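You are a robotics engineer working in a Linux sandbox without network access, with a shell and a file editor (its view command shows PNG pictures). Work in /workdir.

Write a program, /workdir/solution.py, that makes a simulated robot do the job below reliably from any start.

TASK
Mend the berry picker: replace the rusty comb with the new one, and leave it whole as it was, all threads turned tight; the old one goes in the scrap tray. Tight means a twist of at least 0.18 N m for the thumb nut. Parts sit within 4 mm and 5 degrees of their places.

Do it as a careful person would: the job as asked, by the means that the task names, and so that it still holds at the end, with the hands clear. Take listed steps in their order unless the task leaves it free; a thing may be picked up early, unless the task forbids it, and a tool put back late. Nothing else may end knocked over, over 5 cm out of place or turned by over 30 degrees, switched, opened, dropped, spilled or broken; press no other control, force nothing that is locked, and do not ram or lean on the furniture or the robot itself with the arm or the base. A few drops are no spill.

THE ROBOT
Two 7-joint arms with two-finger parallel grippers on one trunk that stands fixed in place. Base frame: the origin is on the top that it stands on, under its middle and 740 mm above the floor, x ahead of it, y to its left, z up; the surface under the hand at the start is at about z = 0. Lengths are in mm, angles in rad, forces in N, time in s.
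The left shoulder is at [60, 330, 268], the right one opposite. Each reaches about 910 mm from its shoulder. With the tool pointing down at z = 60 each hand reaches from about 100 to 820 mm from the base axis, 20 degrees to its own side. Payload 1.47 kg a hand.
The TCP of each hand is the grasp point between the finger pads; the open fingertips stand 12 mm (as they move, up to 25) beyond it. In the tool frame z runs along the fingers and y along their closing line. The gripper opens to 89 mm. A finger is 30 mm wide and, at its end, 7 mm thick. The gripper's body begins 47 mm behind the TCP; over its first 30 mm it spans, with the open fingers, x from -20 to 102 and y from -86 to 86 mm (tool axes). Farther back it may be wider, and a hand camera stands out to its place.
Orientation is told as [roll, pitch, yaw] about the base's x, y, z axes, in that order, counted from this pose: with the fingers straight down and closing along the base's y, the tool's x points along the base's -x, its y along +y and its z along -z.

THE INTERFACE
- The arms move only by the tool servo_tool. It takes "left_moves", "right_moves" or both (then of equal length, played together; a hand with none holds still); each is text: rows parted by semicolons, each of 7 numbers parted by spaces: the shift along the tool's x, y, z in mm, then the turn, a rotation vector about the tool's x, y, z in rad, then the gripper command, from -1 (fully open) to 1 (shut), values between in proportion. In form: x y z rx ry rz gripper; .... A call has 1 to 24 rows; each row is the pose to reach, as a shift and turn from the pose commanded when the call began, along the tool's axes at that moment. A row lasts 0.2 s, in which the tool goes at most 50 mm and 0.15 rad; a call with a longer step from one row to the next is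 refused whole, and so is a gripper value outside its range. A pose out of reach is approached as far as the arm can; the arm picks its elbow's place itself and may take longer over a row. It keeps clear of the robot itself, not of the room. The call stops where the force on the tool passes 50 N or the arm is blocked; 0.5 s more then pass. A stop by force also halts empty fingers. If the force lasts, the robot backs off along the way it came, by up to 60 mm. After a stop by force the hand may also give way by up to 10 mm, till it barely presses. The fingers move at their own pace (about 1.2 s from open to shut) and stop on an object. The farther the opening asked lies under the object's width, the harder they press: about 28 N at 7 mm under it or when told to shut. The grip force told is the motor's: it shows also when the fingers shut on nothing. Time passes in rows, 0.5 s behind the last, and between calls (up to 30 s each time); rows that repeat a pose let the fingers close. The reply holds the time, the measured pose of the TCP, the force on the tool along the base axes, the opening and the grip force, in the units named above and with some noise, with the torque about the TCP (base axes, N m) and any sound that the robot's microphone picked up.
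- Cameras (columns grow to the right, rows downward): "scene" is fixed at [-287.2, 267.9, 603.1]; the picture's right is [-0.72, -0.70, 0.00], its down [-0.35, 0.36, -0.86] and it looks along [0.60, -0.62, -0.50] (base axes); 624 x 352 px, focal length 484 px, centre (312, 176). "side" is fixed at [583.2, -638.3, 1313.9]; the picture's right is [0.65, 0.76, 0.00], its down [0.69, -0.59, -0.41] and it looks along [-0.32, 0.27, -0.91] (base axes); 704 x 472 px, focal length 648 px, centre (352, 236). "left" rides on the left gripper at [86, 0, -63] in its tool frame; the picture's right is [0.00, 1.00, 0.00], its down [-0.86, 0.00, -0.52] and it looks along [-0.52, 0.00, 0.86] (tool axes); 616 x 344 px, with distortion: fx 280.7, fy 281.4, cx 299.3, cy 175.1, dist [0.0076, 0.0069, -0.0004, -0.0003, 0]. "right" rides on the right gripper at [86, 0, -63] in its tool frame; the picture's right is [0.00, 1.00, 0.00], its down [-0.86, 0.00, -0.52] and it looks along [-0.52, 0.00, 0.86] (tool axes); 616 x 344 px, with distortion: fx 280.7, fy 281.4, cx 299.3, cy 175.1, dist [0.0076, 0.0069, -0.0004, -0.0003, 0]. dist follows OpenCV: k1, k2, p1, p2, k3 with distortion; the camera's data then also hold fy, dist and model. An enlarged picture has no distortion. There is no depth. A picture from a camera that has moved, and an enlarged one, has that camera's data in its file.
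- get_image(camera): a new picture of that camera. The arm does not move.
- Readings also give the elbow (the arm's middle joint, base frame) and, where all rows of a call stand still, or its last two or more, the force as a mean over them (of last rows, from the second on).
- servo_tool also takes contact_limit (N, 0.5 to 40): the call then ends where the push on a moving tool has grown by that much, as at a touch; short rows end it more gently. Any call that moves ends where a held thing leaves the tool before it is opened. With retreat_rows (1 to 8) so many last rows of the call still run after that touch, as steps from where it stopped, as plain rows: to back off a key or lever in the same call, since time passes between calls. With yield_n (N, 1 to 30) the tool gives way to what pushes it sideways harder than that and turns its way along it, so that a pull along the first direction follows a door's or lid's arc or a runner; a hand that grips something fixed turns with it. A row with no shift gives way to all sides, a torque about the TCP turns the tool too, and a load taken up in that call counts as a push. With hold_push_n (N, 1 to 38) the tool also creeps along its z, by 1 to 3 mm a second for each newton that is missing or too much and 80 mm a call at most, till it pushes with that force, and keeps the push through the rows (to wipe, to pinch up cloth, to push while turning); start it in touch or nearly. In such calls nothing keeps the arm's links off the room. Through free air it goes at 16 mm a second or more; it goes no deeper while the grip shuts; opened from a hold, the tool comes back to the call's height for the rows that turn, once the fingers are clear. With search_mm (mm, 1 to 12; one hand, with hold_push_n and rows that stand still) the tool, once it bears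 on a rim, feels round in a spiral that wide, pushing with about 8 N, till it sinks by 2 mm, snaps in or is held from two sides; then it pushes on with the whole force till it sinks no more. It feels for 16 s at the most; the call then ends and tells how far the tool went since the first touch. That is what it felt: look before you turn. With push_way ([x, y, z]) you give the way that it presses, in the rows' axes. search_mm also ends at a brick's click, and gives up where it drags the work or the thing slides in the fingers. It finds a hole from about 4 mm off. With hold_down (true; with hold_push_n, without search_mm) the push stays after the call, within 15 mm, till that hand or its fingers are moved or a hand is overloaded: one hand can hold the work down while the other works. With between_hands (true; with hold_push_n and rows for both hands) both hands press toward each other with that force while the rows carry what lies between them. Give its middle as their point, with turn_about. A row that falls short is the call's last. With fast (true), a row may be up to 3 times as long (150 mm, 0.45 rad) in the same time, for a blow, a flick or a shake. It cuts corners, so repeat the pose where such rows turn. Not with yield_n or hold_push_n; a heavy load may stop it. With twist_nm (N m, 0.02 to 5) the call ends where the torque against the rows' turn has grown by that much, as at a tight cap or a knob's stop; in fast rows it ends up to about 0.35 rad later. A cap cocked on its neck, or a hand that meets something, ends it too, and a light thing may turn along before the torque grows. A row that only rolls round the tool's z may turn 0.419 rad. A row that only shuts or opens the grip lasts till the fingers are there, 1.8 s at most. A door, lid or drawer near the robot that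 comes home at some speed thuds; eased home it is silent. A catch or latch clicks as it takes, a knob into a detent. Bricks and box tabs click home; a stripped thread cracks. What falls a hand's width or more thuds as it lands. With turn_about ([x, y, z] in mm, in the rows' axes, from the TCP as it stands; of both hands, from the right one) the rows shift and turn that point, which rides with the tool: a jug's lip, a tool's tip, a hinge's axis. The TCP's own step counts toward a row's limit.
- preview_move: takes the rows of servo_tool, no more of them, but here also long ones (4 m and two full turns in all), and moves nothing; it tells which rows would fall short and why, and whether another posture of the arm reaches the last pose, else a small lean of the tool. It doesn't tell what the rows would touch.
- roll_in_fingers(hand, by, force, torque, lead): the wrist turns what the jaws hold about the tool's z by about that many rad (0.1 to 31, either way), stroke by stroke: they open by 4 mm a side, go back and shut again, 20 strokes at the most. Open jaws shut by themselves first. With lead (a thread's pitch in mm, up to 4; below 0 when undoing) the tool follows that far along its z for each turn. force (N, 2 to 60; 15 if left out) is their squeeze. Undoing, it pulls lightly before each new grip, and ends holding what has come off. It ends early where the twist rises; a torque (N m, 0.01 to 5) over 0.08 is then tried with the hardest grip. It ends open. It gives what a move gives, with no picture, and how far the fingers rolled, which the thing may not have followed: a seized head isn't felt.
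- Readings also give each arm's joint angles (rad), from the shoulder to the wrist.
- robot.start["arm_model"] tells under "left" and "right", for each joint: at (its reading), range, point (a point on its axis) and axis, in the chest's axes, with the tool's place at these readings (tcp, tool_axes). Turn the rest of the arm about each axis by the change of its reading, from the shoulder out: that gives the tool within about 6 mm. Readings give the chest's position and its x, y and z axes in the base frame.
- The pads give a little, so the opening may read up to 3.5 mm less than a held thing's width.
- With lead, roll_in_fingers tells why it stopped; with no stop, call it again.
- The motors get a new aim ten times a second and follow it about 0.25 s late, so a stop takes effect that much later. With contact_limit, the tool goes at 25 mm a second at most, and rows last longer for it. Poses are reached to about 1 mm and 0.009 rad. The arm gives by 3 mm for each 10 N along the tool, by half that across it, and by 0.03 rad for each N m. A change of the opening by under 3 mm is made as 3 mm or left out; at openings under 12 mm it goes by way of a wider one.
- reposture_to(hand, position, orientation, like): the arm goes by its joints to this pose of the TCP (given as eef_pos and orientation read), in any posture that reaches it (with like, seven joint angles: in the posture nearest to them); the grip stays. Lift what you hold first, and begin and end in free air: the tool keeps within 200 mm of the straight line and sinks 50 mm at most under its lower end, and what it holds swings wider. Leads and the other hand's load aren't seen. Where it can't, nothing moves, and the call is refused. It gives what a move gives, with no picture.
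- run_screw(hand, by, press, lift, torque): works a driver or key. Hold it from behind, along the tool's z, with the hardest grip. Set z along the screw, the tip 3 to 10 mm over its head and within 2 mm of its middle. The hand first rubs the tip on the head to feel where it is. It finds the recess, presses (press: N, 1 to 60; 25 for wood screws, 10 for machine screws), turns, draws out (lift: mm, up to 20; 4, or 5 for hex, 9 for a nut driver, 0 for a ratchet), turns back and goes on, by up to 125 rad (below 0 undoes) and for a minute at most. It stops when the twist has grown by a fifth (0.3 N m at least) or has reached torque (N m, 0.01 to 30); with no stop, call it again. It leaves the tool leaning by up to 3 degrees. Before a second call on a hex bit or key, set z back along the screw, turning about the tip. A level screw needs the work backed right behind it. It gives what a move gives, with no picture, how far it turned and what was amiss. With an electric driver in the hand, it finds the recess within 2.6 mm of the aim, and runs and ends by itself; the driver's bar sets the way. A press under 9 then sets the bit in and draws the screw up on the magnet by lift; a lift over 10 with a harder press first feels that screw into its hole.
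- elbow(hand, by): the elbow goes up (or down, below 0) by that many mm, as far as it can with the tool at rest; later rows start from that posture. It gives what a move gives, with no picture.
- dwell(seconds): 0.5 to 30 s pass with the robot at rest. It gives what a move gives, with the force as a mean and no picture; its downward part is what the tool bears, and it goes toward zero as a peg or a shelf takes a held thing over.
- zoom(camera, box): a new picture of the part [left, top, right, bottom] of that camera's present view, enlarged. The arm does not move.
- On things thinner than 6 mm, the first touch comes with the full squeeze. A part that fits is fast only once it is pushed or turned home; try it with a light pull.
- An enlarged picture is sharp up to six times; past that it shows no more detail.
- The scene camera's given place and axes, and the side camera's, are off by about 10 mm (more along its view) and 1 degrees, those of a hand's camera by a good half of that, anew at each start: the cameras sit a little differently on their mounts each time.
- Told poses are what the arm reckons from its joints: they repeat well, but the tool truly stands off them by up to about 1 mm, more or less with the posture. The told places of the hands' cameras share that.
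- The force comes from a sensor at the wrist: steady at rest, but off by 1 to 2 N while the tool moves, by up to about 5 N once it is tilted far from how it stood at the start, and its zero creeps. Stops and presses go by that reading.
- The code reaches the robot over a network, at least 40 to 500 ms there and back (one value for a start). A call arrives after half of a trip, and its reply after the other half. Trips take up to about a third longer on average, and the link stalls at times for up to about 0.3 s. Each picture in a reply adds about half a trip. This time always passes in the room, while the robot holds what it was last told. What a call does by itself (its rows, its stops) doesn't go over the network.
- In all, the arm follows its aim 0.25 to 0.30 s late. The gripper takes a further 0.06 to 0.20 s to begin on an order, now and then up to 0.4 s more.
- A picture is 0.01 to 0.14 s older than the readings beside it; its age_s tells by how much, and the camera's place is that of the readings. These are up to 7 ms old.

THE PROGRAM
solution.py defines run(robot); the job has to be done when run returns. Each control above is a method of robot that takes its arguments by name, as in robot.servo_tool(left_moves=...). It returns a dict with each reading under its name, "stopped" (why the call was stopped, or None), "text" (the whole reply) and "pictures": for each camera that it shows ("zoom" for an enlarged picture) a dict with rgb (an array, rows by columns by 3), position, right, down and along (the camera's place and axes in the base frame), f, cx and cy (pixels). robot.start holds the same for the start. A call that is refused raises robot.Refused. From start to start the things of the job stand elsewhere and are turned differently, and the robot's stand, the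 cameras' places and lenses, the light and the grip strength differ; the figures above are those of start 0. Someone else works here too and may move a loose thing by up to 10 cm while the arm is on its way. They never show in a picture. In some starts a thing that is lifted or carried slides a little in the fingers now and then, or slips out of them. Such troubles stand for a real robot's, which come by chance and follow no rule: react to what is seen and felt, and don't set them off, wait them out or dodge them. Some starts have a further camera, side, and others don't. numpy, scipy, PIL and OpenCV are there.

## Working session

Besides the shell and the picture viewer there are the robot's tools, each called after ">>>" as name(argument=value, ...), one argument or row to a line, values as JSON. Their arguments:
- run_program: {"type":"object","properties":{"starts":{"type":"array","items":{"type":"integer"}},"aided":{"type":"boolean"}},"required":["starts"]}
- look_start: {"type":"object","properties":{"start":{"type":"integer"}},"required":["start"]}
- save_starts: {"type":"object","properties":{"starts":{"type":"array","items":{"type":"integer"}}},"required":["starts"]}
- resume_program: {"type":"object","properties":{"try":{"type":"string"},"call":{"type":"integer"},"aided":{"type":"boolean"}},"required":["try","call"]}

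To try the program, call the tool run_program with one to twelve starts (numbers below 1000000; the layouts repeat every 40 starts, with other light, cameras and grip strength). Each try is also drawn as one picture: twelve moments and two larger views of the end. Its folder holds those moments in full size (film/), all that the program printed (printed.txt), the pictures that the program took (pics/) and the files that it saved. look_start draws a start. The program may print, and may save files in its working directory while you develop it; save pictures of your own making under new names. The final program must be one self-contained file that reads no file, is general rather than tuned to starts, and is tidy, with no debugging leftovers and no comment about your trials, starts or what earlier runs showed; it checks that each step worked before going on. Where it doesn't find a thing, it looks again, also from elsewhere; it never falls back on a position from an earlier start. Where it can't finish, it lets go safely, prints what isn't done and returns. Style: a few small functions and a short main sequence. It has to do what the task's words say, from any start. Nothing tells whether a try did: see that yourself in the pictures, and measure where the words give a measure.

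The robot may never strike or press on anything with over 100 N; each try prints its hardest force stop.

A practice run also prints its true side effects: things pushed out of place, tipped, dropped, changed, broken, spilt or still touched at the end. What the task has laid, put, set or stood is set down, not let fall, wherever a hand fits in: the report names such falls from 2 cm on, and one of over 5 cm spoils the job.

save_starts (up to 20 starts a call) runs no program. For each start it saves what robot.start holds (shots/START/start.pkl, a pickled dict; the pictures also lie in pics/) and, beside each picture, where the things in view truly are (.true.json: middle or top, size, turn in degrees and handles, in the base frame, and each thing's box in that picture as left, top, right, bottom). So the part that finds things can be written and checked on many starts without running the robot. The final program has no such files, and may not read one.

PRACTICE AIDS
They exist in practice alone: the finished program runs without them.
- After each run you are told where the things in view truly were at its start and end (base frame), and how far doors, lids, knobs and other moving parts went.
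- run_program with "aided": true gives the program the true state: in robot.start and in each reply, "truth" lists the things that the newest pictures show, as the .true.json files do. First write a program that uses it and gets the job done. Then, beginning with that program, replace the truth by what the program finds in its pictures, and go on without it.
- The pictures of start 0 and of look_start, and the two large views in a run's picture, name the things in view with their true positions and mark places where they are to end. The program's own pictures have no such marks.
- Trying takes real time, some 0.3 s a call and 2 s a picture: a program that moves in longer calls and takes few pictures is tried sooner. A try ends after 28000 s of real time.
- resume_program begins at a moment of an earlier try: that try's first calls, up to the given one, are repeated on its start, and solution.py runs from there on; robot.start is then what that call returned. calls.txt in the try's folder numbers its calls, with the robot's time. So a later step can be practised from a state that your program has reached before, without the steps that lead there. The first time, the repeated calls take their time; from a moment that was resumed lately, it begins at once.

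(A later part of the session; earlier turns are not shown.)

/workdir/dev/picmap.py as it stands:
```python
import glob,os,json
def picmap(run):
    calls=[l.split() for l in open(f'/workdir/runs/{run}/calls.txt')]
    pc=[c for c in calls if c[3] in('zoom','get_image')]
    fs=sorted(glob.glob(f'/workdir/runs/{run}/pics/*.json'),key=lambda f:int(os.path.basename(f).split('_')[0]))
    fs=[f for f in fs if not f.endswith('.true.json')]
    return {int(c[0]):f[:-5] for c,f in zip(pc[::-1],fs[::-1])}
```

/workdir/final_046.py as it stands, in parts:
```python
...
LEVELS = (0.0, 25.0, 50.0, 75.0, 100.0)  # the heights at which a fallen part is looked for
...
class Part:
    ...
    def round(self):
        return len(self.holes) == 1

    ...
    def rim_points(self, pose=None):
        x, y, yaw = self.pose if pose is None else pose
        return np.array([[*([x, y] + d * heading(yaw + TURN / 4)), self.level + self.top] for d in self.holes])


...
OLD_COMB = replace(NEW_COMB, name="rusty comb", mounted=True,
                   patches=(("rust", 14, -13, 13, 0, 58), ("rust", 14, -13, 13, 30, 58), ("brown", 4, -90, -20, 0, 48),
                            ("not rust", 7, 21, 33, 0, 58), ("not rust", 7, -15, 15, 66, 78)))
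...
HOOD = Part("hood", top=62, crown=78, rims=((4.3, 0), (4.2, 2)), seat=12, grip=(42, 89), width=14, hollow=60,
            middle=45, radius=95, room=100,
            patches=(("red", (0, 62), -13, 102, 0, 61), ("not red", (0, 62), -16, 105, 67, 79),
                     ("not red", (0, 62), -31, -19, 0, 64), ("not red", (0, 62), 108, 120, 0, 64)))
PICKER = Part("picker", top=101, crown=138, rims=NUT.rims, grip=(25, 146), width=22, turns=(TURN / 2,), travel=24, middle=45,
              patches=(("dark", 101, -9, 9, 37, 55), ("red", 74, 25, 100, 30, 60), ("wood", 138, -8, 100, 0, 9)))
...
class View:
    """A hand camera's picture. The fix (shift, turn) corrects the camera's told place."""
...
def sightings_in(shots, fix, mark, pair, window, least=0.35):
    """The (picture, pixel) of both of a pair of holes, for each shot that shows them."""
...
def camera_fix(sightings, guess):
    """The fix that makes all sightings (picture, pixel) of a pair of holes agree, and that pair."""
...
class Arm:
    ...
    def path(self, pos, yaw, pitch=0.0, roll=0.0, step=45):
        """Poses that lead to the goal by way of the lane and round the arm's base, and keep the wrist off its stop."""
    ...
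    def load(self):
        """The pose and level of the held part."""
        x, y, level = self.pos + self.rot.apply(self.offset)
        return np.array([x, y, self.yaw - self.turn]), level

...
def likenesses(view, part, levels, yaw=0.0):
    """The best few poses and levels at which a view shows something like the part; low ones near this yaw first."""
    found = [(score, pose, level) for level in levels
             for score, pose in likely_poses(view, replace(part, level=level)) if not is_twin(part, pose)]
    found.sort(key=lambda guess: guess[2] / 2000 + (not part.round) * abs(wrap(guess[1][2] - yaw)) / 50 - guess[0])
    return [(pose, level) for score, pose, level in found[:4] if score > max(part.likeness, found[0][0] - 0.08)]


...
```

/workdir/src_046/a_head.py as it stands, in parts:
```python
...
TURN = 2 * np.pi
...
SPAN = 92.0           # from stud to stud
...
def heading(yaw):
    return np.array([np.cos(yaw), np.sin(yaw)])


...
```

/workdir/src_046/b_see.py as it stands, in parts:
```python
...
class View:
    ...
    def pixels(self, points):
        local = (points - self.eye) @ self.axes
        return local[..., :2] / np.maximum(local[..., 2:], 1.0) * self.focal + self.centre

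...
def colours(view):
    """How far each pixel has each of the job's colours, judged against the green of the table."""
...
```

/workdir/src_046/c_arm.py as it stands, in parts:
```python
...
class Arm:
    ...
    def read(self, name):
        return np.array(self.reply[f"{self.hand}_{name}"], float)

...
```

```bash
cd /workdir && cat dev/way239.py; ls -t dev/*extra* dev/res* src/* 2>/dev/null | head; for s in 248 250; do echo; echo == $s; awk '{printf "%s:%s ", $1, substr($4,1,1)=="s"?"s":($4=="get_image"?"IMG":substr($4,1,1))}' runs/047_start$s/calls.txt | tr ' ' '\n' | sed -n 375,480p | tr '\n' ' '; done; nproc
```

```text
import sys,numpy as np
sys.path[:0]=['/workdir','/workdir/dev']
import importlib,json,cv2
from picmap import picmap
for mod in ('final_046','solution'):
    S=importlib.import_module(mod); m=picmap('046_start239')
    def pic(c):
        j=json.load(open(m[c]+'.json')); j=j.get('camera',j) if 'position' not in j else j
        d={k:(np.array(v) if isinstance(v,list) else v) for k,v in j.items()}; d['rgb']=cv2.imread(m[c]+'.png')[...,::-1]; return d
    table=S.Table([S.View(pic(c),np.zeros(6)) for c in (37,41,45)])
    arm=S.Arm.__new__(S.Arm); arm.shoulder=np.array([60.,330]); arm.side=1; arm.reaches=lambda *a:True
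    S.STUDS.pose=np.array([170.,-100,0])
    for p in (S.HOOD,S.HANDLE,*S.NUTS): p.spot=table.reserve(arm,p)
    a,b=S.NUTS; a.mounted=b.mounted=False; a.level=b.level=0; a.pose=a.spot
    for xy in ((180,9),(240,0),(100,10),(330,-100),(200,-200)):
        b.pose=np.array([*xy,0.]); t=S.way_to_hold(arm,table,b); print(mod,xy,'camera at',(b.pose[:2]-86*S.heading(sum(t))).round())
src/d_job.py
dev/res137.py
src/b_see.py
src/a_head.py
src/z_debug.py
src/c_arm.py

== 248
375:s 376:s 377:d 378:IMG 379:s 380:s 381:d 382:IMG 383:p 384:s 385:s 386:s 387:s 388:d 389:s 390:s 391:s 392:s 393:d 394:s 395:d 396:s 397:d 398:s 399:s 400:s 401:s 402:d 403:IMG 404:p 405:s 406:s 407:d 408:z 409:z 410:s 411:s 412:s 413:d 414:IMG 415:p 416:s 417:s 418:d 419:z 420:z 421:s 422:p 423:s 424:s 425:d 426:z 427:z 428:s 429:p 430:s 431:s 432:d 433:z 434:z 435:s 436:p 437:p 438:s 439:s 440:d 441:z 442:z 443:s 444:s 445:s 446:d 447:IMG 448:p 449:p 450:p 451:p 452:s 453:s 454:d 455:z 456:z 457:s 458:p 459:s 460:s 461:d 462:z 463:z 464:s 465:p 466:s 467:s 468:d 469:z 470:z 471:s 472:p 473:s 474:s 475:d 476:z 477:z 478:s 479:s 480:s 
== 250
375:IMG 376:s 377:s 378:d 379:IMG 380:s 381:s 382:d 383:IMG 384:s 385:s 386:d 387:IMG 388:s 389:s 390:d 391:IMG 392:p 393:s 394:s 395:d 396:z 397:z 398:s 399:p 400:s 401:s 402:d 403:z 404:z 405:s 406:s 407:s 408:d 409:IMG 410:s 411:s 412:d 413:IMG 414:s 415:s 416:d 417:IMG 418:s 419:s 420:d 421:IMG 422:s 423:s 424:d 425:IMG 426:p 427:s 428:s 429:s 430:s 431:s 432:d 433:s 434:s 435:s 436:s 437:d 438:s 439:d 440:s 441:d 442:s 443:s 444:s 445:s 446:d 447:IMG 448:s 449:s 450:d 451:IMG 452:s 453:s 454:d 455:IMG 456:p 457:s 458:s 459:d 460:z 461:z 462:s 463:s 464:s 465:d 466:IMG 467:p 468:s 469:s 470:d 471:z 472:z 473:s 474:p 475:s 476:s 477:s 478:d 479:z 480:z 2
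```

```bash
cd /workdir && cat dev/res137.py src/z_debug.py; cat > dev/sl.py <<'EOF'
import sys,time,json,cv2,numpy as np
sys.path[:0]=['/workdir','/workdir/dev']
import final_046 as S
from final_046 import *
from picmap import picmap
def loader(run):
    m=picmap(run)
    def pic(c):
        j=json.load(open(m[c]+'.json')); j=j.get('camera',j) if 'position' not in j else j
        d={k:(np.array(v) if isinstance(v,list) else v) for k,v in j.items()}; d['rgb']=np.ascontiguousarray(cv2.imread(m[c]+'.png')[...,::-1]); return d
    return m,pic
def fix_of(run,pose):
    m,pic=loader(run); zs=[c for c in sorted(m) if 9<c<37 and 'zoom' in m[c]]
    shots=[[pic(zs[i]),pic(zs[i+1])] for i in range(0,12,2)]
    PICKER.pose=np.array(pose); pair=PICKER.rim_points()
    fix=max((np.array([0,0,d,0,0,0.]) for d in (0,10,-10,20,-20)),key=lambda f:len(sightings_in(shots,f,PICKER,pair,26,least=0.45)))
    for w in (26,3):
        fix,pair=camera_fix(sightings_in(shots,fix,PICKER,pair,w),np.c_[pair[:,:2],[PICKER.top]*2])
    return fix
if __name__=='__main__':
    for run,pose in (('047_start248',(170,-100,0.)),('047_start250',(220,250,0.))):
        f=fix_of(run,pose); np.save(f'dev/fix_{run}.npy',f); print(run,f.round(4))
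        m,pic=loader(run)
        print([(c,pic(c)['position'].round().tolist()) for c in sorted(m) if 'zoom' not in m[c] and 190<c<470])
        part,cs=(HOOD,(378,382)) if '248' in run else (OLD_COMB,(421,425))
        part.mounted=False
        for c in cs: print(c,[(p.round(2).tolist(),l) for p,l in likenesses(View(pic(c),f),part,LEVELS)])
        cv2.imwrite(f'dev/w_{run}.png',np.hstack([cv2.resize(pic(c)['rgb'][40:300,170:430,::-1],None,fx=2.8,fy=2.8,interpolation=cv2.INTER_CUBIC) for c in cs]))
    cv2.imwrite('dev/m.png',np.vstack([cv2.imread(f'dev/w_047_start{s}.png') for s in (248,250)]))
EOF
time python3 dev/sl.py
```

```text
_RESUME = ('/workdir/runs/042_start137/state10.pkl', 10); _CAP = 800


# ---- debugging aids (not in the final program)
import pickle as _pickle
np.set_printoptions(suppress=True, linewidth=220, precision=2)
_LOG = open('log.txt', 'w'); _S = {'n': 0, 'calls': 0, 't': 0, 'truth': None, 'step': 0}
def log(*a):
    print('%4d %6.1f' % (_S['calls'], _S['t']), *a, file=_LOG, flush=True)
_RESUME = None   # (state file, step number)
_STOP = None
_CAP = 1400
def _parts(): return dict(new=NEW_COMB, old=OLD_COMB, n0=NUTS[0], n1=NUTS[1], handle=HANDLE, hood=HOOD, tray=TRAY, studs=STUDS, picker=PICKER)
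_find_picker, _survey, _hemmed_in, _arm_for, _persist = find_picker, survey, hemmed_in, arms_for, persist
def find_picker(arms):
    if not _RESUME:
        _S['arms'] = _find_picker(arms); return _S['arms']
    d = _pickle.load(open(_RESUME[0], 'rb')); out = []
    for hand, fix, grip, first, shoulder, ready in d['arms']:
        a = arms[hand == 'right']
        a.fix, a.grip, a.first, a.shoulder, a.ready = fix, grip, (first[0], Rotation.from_quat(first[1]), first[2]), shoulder, ready; a.take_stock(); out.append(a)
    table = Table.__new__(Table); table.__dict__.update(d['table'])
    for n, p in _parts().items(): p.__dict__.update(d['parts'][n])
    _S.update(arms=out, table=table, hemmed=d['hemmed'])
    return out
def survey(arm):
    if not _RESUME: _S['table'] = _survey(arm)
    return _S['table']
def hemmed_in(arms):
    if not _RESUME: _S['hemmed'] = _hemmed_in(arms)
    return _S['hemmed']
def arms_for(step, arm, other):
    k = _S['step'] = _S['step'] + 1
    if _RESUME and k < _RESUME[1]: return None, None
    if _STOP and k > _STOP: raise SystemError('stop')
    log('==', k, step.__name__)
    arms = [(a.hand, a.fix, a.grip, (a.first[0], a.first[1].as_quat(), a.first[2]), a.shoulder, a.ready) for a in (arm, other)]
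    _pickle.dump(dict(arms=arms, table=_S['table'].__dict__, calls=_S['calls'], hemmed=_S['hemmed'],
                      parts={n: {f: getattr(p, f) for f in ('pose', 'level', 'spot', 'mounted', 'missed')} for n, p in _parts().items()}), open('state%02d.pkl' % k, 'wb'))
    return _arm_for(step, arm, other)
def persist(step, arm, other, table, part):
    if arm: _persist(step, arm, other, table, part)
def dbg_breakaway(arm):
    for nut in NUTS:
        nut.level = nut.seat
        take_hold(arm, nut, 1); arm.jaws(36); arm.rest(); t0 = arm.read('ft_torque')[2]; out = []; arm.jaws(0)
        for k in range(14):
            arm.run([(arm.pos, Rotation.from_euler('z', 0.03) * arm.rot)] * 3); out.append(float(round(arm.read('ft_torque')[2] - t0, 2)))
        log('  BREAK', out)
        arm.jaws(36); arm.to_height(CLEAR)
def brief(arm):
    r, h = arm.reply, arm.hand
    ex = [l for l in r['text'].split('\n') if not l.startswith(('left_', 'right_', 'chest', 'time_s')) and 'joints allow' not in l]
    return f"{r[h+'_eef_pos']} {r[h+'_orientation']} F{r[h+'_force']} T{r[h+'_ft_torque']} w{r[h+'_width']} g{r[h+'_finger_force']} " + ' | '.join(ex)
def keep(view, point):
    _S['n'] += 1
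    _pickle.dump(dict(pic=view.picture, eye=view.eye, axes=view.axes, point=point, call=_S['calls']), open('z%04d.pkl' % _S['calls'], 'wb'))
class _Spy:
    def __init__(self, robot): 
        self.robot, self.start, self.Refused = robot, dict(robot.start), robot.Refused
        if _RESUME: self.start['pictures'] = dict(left=None, right=None); _S['calls'] = _pickle.load(open(_RESUME[0], 'rb'))['calls']
    def __getattr__(self, name):
        def call(**kw):
            _S['calls'] += 1
            if _S['calls'] > _CAP: raise SystemError('cap')
            r = getattr(self.robot, name)(**kw)
            _S['t'] = r.get('time_s', _S['t'])
            if r.get('truth'):
                for t in r['truth']:
                    if 'centre' in t:
                        k = (t['name'], tuple(t['centre']), t['yaw'], t['tilt'])
                        if k not in _S.setdefault('seen', set()): _S['seen'].add(k); log('     TRUE', *k)
            if 'sound' in r.get('text', '') or 'thud' in r.get('text', '') or 'heard' in r.get('text', ''): log('     SOUND', [l for l in r['text'].split('\n') if 'sound' in l or 'heard' in l])
            return r
        return call
_run = run
def _after(): pass
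def run(robot):
    import traceback
    try:
        _run(_Spy(robot)); _after()
    except Exception:
        log(traceback.format_exc()); print(traceback.format_exc()[-200:])
    log('== end')
047_start248 [ 9.9354e+00 -4.1006e+00  1.8352e+00 -1.9000e-03 -5.5000e-03 -3.0000e-04]
[(198, [253.0, -97.0, 375.0]), (209, [241.0, 7.0, 375.0]), (241, [390.0, 2.0, 465.0]), (245, [390.0, -149.0, 465.0]), (282, [389.0, 151.0, 465.0]), (300, [391.0, 300.0, 466.0]), (325, [390.0, 452.0, 464.0]), (329, [390.0, 600.0, 465.0]), (333, [320.0, 1.0, 466.0]), (337, [320.0, -148.0, 465.0]), (362, [319.0, 151.0, 466.0]), (366, [320.0, 301.0, 465.0]), (370, [320.0, 452.0, 464.0]), (374, [321.0, 600.0, 465.0]), (378, [240.0, 7.0, 375.0]), (382, [193.0, -33.0, 374.0]), (403, [252.0, -97.0, 376.0]), (414, [192.0, -37.0, 375.0]), (447, [390.0, -149.0, 465.0])]
378 [([114.0, -57.0, 0.52], 50.0), ([105.0, -60.0, 0.52], 25.0), ([129.0, 3.0, 5.24], 50.0), ([120.0, -51.0, 0.52], 75.0)]
382 [([114.0, -60.0, 0.52], 50.0), ([123.0, -3.0, 5.37], 50.0), ([117.0, -57.0, 0.52], 75.0), ([180.0, -72.0, 2.23], 50.0)]
047_start250 [-1.8433e+00  5.2557e+00  2.0171e+01  6.2000e-03  1.7000e-03 -1.0500e-02]
[(255, [392.0, -151.0, 466.0]), (285, [393.0, 249.0, 376.0]), (289, [353.0, 84.0, 377.0]), (293, [320.0, 143.0, 375.0]), (304, [320.0, 131.0, 376.0]), (331, [390.0, 150.0, 466.0]), (342, [390.0, 1.0, 466.0]), (360, [391.0, -150.0, 466.0]), (371, [394.0, -300.0, 465.0]), (375, [391.0, -450.0, 466.0]), (379, [391.0, -601.0, 466.0]), (383, [318.0, 149.0, 468.0]), (387, [320.0, 1.0, 465.0]), (391, [320.0, -151.0, 466.0]), (409, [321.0, -302.0, 465.0]), (413, [320.0, -450.0, 466.0]), (417, [322.0, -601.0, 465.0]), (421, [317.0, 133.0, 378.0]), (425, [323.0, 139.0, 377.0]), (447, [393.0, 248.0, 376.0]), (451, [320.0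, 135.0, 376.0]), (455, [322.0, 139.0, 376.0]), (466, [322.0, 137.0, 376.0])]
421 [([243.0, 156.0, 2.75], 0.0), ([249.0, 153.0, 2.62], 25.0)]
425 [([243.0, 156.0, 2.62], 0.0), ([249.0, 153.0, 2.62], 25.0)]
real	0m46.556s
user	0m45.806s
sys	0m1.037s
```

View /workdir/dev/m.png

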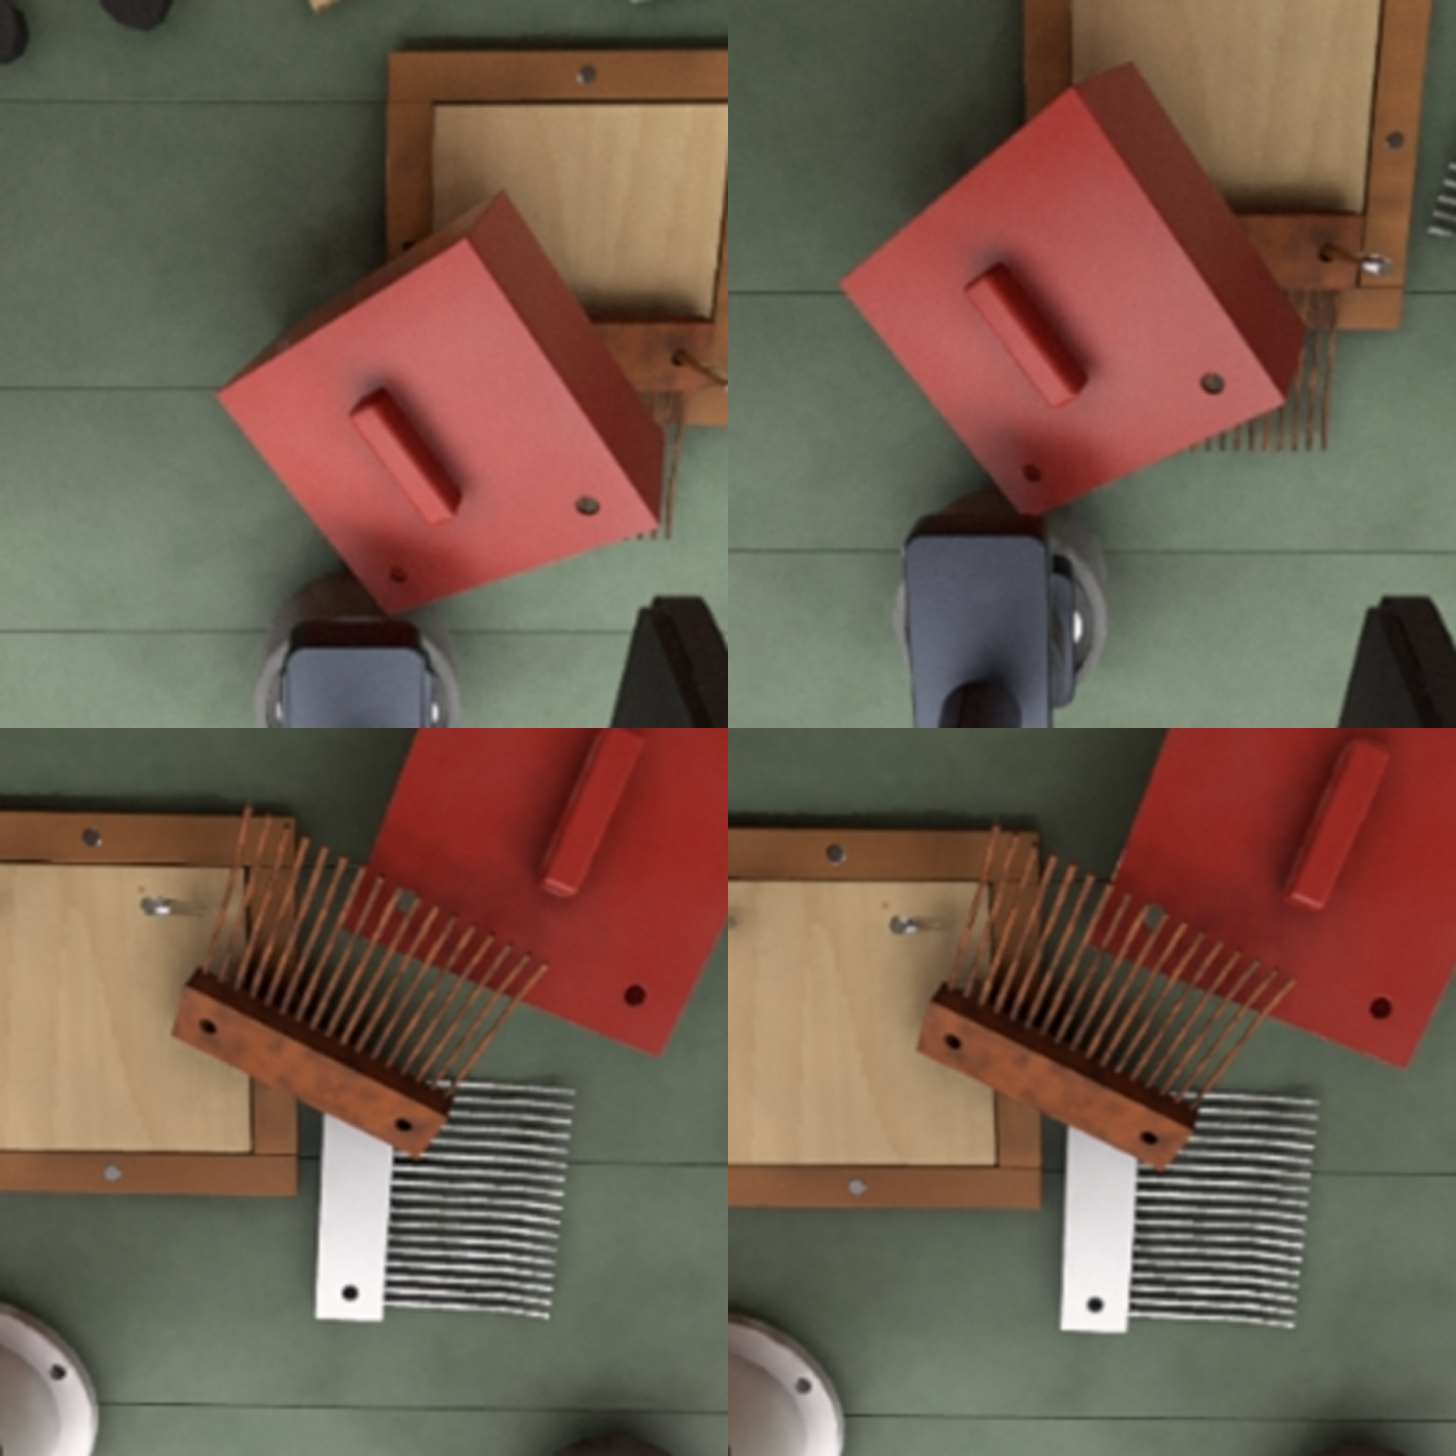

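```bash
cd /workdir && cat > dev/slant_fn.py <<'EOF'
def spots(view):
    """How near each pixel lies to a spot of a hole's size that differs from all that is round it."""
    image = np.log(cv2.GaussianBlur(view.picture["rgb"].astype(np.float32), (0, 0), 1.2) + 10)
    ring = np.round(7.5 * view.focal / (view.eye[2] - 60) * heading(np.arange(12) * TURN / 12)).astype(int).T
    contrast = np.min([np.linalg.norm(image - np.roll(image, step, (0, 1)), axis=2) for step in ring], 0)
    contrast = ndimage.gaussian_filter(contrast, 1.5)
    peaks = (contrast > 0.12) & (contrast == ndimage.maximum_filter(contrast, 9))
    return 0.1 + 0.9 / (1 + ndimage.distance_transform_edt(~peaks) / 6)


def tilted_match(views, maps, part, states):
    """How well each state (x, y, z of the point between the holes, roll, pitch, yaw) fits the views' colour maps."""
    turns, scores = Rotation.from_euler("xyz", states[:, 3:]).as_matrix(), []
    holes = [("spot", part.top, 0, 0, y, y) for y in part.holes[1:]] * 2
    for colour, heights, x0, x1, y0, y1 in [*part.patches, *holes]:
        for ends in ((y0, y1), (-y0, -y1)) if y0 else ((-y1, y1),):
            axes = np.atleast_1d(heights) - part.top, np.unique(np.linspace(*ends, 5)), np.unique(np.linspace(x0, x1, 4))
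            local = np.array(list(itertools.product(*axes)))[:, ::-1]
            points = local @ turns.transpose(0, 2, 1) + states[:, None, :3]
            seen = np.array([cv2.remap(planes[colour], view.pixels(points).astype(np.float32), None, cv2.INTER_LINEAR)
                             for view, planes in zip(views, maps)]).reshape(len(views), len(states), len(axes[0]), -1)
            scores.append((seen.max(2) if colour.startswith("not") else seen.min(2)).mean((0, 2)))
    return np.exp(np.log(np.array(scores) + 1e-3).mean(0))


def tilted_state(views, part, starts):
    """The best (match, state) of a part that may lie aslant, searched for from some rough poses and levels."""
    maps = [{name: cv2.GaussianBlur(plane.astype(np.float32), (0, 0), 1.5)
             for name, plane in {**colours(view), "spot": spots(view)}.items()} for view in views]
    random, found = np.random.default_rng(0), []
    for (x, y, yaw), level in starts:
        state, spread = np.array([x, y, level + part.top, 0, 0, yaw]), np.diag([15, 15, 20, 0.3, 0.35, 0.2]) ** 2
        for _ in range(25):
            states = random.multivariate_normal(state, spread, 400)
            match = tilted_match(views, maps, part, states)
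            best = states[np.argsort(match)[-40:]]
            state, spread = best.mean(0), 0.3 * spread + 0.7 * (best - state).T @ (best - state) / len(best)
        found.append((match.max(), state))
    log('  tilted', part.name, [(round(float(m), 3), s.round(2).tolist()) for m, s in found])  #D
    return max(found, key=lambda result: result[0], default=(0, None))
EOF
cat > dev/sl2.py <<'EOF'
from sl import *
log=lambda *a:[print(*a[:2])]+[print('   ',x) for x in a[2]]
exec(open('/workdir/dev/slant_fn.py').read())
s=sys.argv[1]; run='047_start'+s; f=np.load(f'dev/fix_{run}.npy'); m,pic=loader(run)
part,cs,starts={'248':(HOOD,(382,198,209,333),[([114.0, -60.0, 0.52], 50.0), ([123.0, -3.0, 5.37], 50.0), ([117.0, -57.0, 0.52], 75.0), ([180.0, -72.0, 2.23], 50.0)]),
 '250':(OLD_COMB,(425,285,289,387),[([243.0, 156.0, 2.62], 0.0), ([249.0, 153.0, 2.62], 25.0)])}[s]
views=[View(pic(c),f) for c in cs]; t=time.time()
sc,st=tilted_state(views,part,starts); print(s,sc,st.round(2),time.time()-t)
R=Rotation.from_euler('xyz',st[3:]); print('middle',(R.apply([part.middle,0,(39 if part is HOOD else 7)-part.top])+st[:3]).round())
out=[]
for v in views:
    c=v.pixels(R.apply([part.middle,0,0])+st[:3]); im=v.picture['rgb'][...,::-1].copy(); sp=spots(v); im[sp>.99]=(255,0,255)
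    M=np.array([[2.2,0,185-2.2*c[0]],[0,2.2,185-2.2*c[1]]]); im=cv2.warpAffine(im,M,(370,370),flags=cv2.INTER_CUBIC)
    def P(p): return tuple(int(round(x)) for x in M@np.r_[v.pixels(R.apply(np.array(p)-[0,0,part.top])+st[:3]),1])
    boxes=[(-15,104,63,62),(20,64,7,78)] if part is HOOD else [(-16,16,60,14),(-100,-16,50,5)]
    for x0,x1,y,z in boxes:
        q=[P((x0,-y,z)),P((x1,-y,z)),P((x1,y,z)),P((x0,y,z))]; cv2.polylines(im,[np.array(q)],True,(0,255,0),1)
    for y in part.holes: cv2.circle(im,P((0,y,part.top)),8,(0,255,255),1)
    out.append(im)
cv2.imwrite(f'dev/o{s}.png',np.hstack(out))
EOF
export OMP_NUM_THREADS=1; (python3 dev/sl2.py 248 > dev/o248.txt 2>&1 &  python3 dev/sl2.py 250 > dev/o250.txt 2>&1; wait); cat dev/o248.txt dev/o250.txt; python3 -c "
import cv2,numpy as np
cv2.imwrite('dev/m.png',np.vstack([cv2.imread(f'dev/o{s}.png') for s in (248,250)]))"
cp solution.py final_047.py
cat > solution.py <<'EOF'
import numpy as np
def run(robot):
    r = robot.dwell(seconds=0.5)
    for k in ("left_eef_pos", "left_orientation", "left_joint angles", "right_joint angles"): print(k, r[k])
    J = [1.55, -0.35, -2.6, 1.3, 0, 1.5, 1.0]
    def sw(name, pos, yaw, like):
        try:
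            r = robot.reposture_to(hand="left", position=pos, orientation=[0, 0, yaw], like=like)
            print(name, "ok", r["left_eef_pos"], r["left_joint angles"]); return True
        except robot.Refused as e:
            print(name, "refused", e); return False
    sw("park", [315, 837, 420], -1.07, J)
    sw("ready", [350, 200, 400], np.pi, [0.4, -0.5, 0, 2.0, 0, 1.5, 0.4])
    for k in range(2):
        r = robot.servo_tool(left_moves="; ".join(f"0 {-40*(i+1)} {-2*(i+1)} 0 0 0 -1" for i in range(10)))
        print(r["left_eef_pos"], r["left_joint angles"])
        sw("park", [315, 837, 420], -1.07, J)
        sw("ready", [350, 200, 400], np.pi, [0.4, -0.5, 0, 2.0, 0, 1.5, 0.4])
EOF
```

```text
  tilted hood
    (0.816, [116.66, -58.16, 105.7, -0.08, 0.21, 0.58])
    (0.782, [132.64, 18.99, 92.12, -0.36, -0.35, 5.39])
    (0.816, [116.71, -58.15, 105.77, -0.08, 0.21, 0.58])
    (0.795, [181.7, -64.24, 99.15, 0.26, 0.14, 2.3])
248 0.8156984 [ 1.1671e+02 -5.8150e+01  1.0577e+02 -8.0000e-02  2.1000e-01  5.8000e-01] 1.3592815399169922
middle [151. -38.  74.]
  tilted rusty comb
    (0.886, [241.06, 156.89, 31.94, -0.89, -1.63, 3.59])
    (0.886, [241.06, 156.88, 31.91, -0.88, -1.63, 3.58])
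250 0.88576204 [241.06 156.89  31.94  -0.89  -1.63   3.59] 0.717667818069458
middle [232. 159. -10.]
```

View /workdir/dev/m.png

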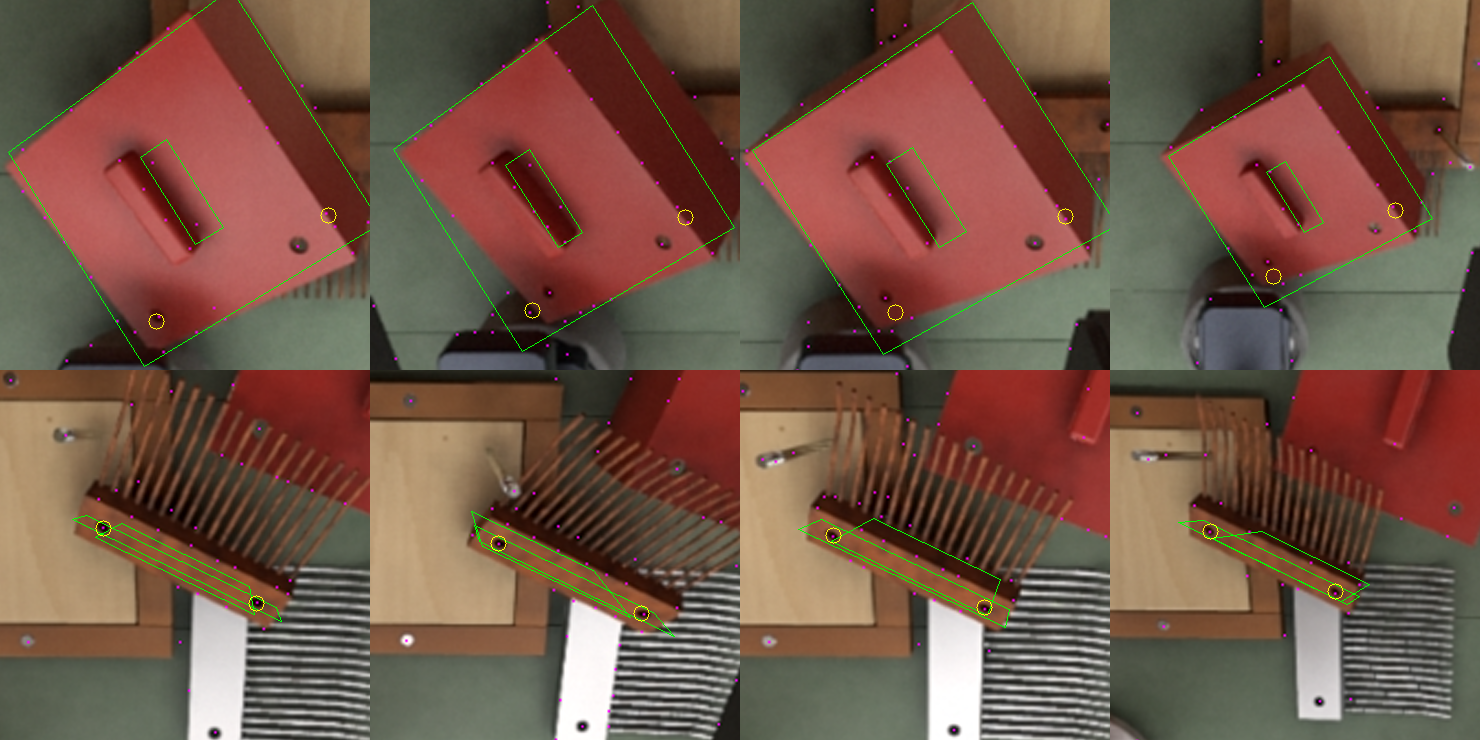

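```bash
cd /workdir && cp final_047.py solution.py && cat > dev/slant_fn.py <<'EOF'
def spots(view):
    """How near each pixel lies to a spot of a hole's size that stands out from an even ground."""
    image = np.log(cv2.GaussianBlur(view.picture["rgb"].astype(np.float32), (0, 0), 1.0) + 10)
    steps = np.round(7 * view.focal / (view.eye[2] - 60) * heading(np.arange(12) * TURN / 12)).astype(int).T
    ring = np.array([np.roll(image, step, (0, 1)) for step in steps])
    contrast = np.linalg.norm(image - ring.mean(0), axis=2) - 1.5 * np.linalg.norm(ring.std(0), axis=2)
    contrast = ndimage.gaussian_filter(contrast, 1.5)
    peaks = (contrast > 0.04) & (contrast == ndimage.maximum_filter(contrast, 9))
    return 0.05 + 0.95 / (1 + ndimage.distance_transform_edt(~peaks) / 6)


def tilted_match(views, maps, part, states):
    """How well each state (x, y, z of the point between the holes, roll, pitch, yaw) fits the views' colour maps."""
    turns, scores = Rotation.from_euler("xyz", states[:, 3:]).as_matrix(), []
    holes = [("spot", part.top, 0, 0, SPAN / 2, SPAN / 2)] * 2
    for colour, heights, x0, x1, y0, y1 in [*part.patches, *part.ends, *holes]:
        for ends in ((y0, y1), (-y0, -y1)) if y0 else ((-y1, y1),):
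            axes = np.atleast_1d(heights) - part.top, np.unique(np.linspace(*ends, 5)), np.unique(np.linspace(x0, x1, 4))
            local = np.array(list(itertools.product(*axes)))[:, ::-1]
            points = local @ turns.transpose(0, 2, 1) + states[:, None, :3]
            seen = np.array([cv2.remap(planes[colour], view.pixels(points).astype(np.float32), None, cv2.INTER_LINEAR)
                             for view, planes in zip(views, maps)]).reshape(len(views), len(states), len(axes[0]), -1)
            scores.append((seen.max(2) if colour.startswith("not") else seen.min(2)).mean((0, 2)))
    possible = (turns[:, 2, 2] > 0.45) & (states[:, 2] + turns[:, 2] @ [2 * part.middle, 0, -part.top] > -12)
    return np.exp(np.log(np.array(scores) + 1e-3).mean(0)) * possible


def tilted_state(views, part, starts):
    """The best (match, state) of a part that may lie aslant, searched for from some rough poses and levels."""
    maps = [{name: cv2.GaussianBlur(plane.astype(np.float32), (0, 0), 1.5)
             for name, plane in {**colours(view), "spot": spots(view)}.items()} for view in views]
    random, found = np.random.default_rng(0), []
    for ((x, y, yaw), level), pitch in itertools.product(starts, (-0.4, 0.4)):
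        state, spread = np.array([x, y, level + part.top, 0, pitch, yaw]), np.diag([15, 15, 20, 0.3, 0.3, 0.2]) ** 2
        for _ in range(25):
            states = random.multivariate_normal(state, spread, 400)
            match = tilted_match(views, maps, part, states)
            best = states[np.argsort(match)[-40:]]
            state, spread = best.mean(0), 0.3 * spread + 0.7 * (best - state).T @ (best - state) / len(best)
        found.append((match.max(), state))
    log('  tilted', part.name, [(round(float(m), 3), s.round(2).tolist()) for m, s in found])  #D
    return max(found, key=lambda result: result[0], default=(0, None))
EOF
python3 - <<'EOF'
p='/workdir/dev/sl2.py'; t=open(p).read()
t=t.replace("views=[View","HOOD.ends=(); OLD_COMB.ends=(('wires',4,-95,-80,0,44),('not wires',4,-122,-110,0,44))\nviews=[View")
t=t.replace("cv2.imwrite(f'dev/o{s}.png',np.hstack(out))","cv2.imwrite(f'dev/o{s}.png',np.hstack(out)); cv2.imwrite(f'dev/wi{s}.png',np.hstack([cv2.resize(np.dstack([colours(v)[k] for k in ('wires','brown','rust')])[40:300,170:430]*255,(370,370)) for v in views]))")
open(p,'w').write(t)
EOF
export OMP_NUM_THREADS=1; (python3 dev/sl2.py 248 > dev/o248.txt 2>&1 &  python3 dev/sl2.py 250 > dev/o250.txt 2>&1; wait); cat dev/o248.txt dev/o250.txt; python3 -c "
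import cv2,numpy as np
cv2.imwrite('dev/m.png',np.vstack([cv2.imread(f'dev/{s}.png') for s in ('o248','o250','wi250')]))"
```

```text
[ WARN:0@3.436] global loadsave.cpp:1063 imwrite_ Unsupported depth image for selected encoder is fallbacked to CV_8U.
  tilted hood
    (0.851, [103.3, -50.94, 85.83, -0.45, 0.01, 0.63])
    (0.851, [103.29, -50.94, 85.81, -0.45, 0.01, 0.63])
    (0.721, [122.88, -13.29, 79.37, 0.33, -0.05, 4.79])
    (0.721, [122.88, -13.29, 79.39, 0.33, -0.05, 4.79])
    (0.851, [103.32, -50.93, 85.86, -0.45, 0.01, 0.63])
    (0.851, [103.28, -50.94, 85.8, -0.45, 0.01, 0.63])
    (0.663, [144.36, -96.44, 56.41, -0.04, -0.53, 1.55])
    (0.706, [148.95, -46.91, 107.09, -0.19, 0.6, 2.47])
248 0.8506436 [ 1.033e+02 -5.094e+01  8.583e+01 -4.500e-01  1.000e-02  6.300e-01] 2.654554843902588
middle [146. -33.  65.]
[ WARN:0@2.130] global loadsave.cpp:1063 imwrite_ Unsupported depth image for selected encoder is fallbacked to CV_8U.
  tilted rusty comb
    (0.818, [240.77, 156.99, 31.14, 0.08, 0.65, 2.75])
    (0.818, [240.76, 156.99, 31.11, 0.08, 0.65, 2.75])
    (0.775, [242.17, 156.77, 35.94, 0.09, -0.43, 2.66])
    (0.818, [240.77, 156.99, 31.13, 0.08, 0.65, 2.75])
250 0.8175663 [2.4077e+02 1.5699e+02 3.1140e+01 8.0000e-02 6.5000e-01 2.7500e+00] 1.3686015605926514
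middle [275. 142.  51.]
```

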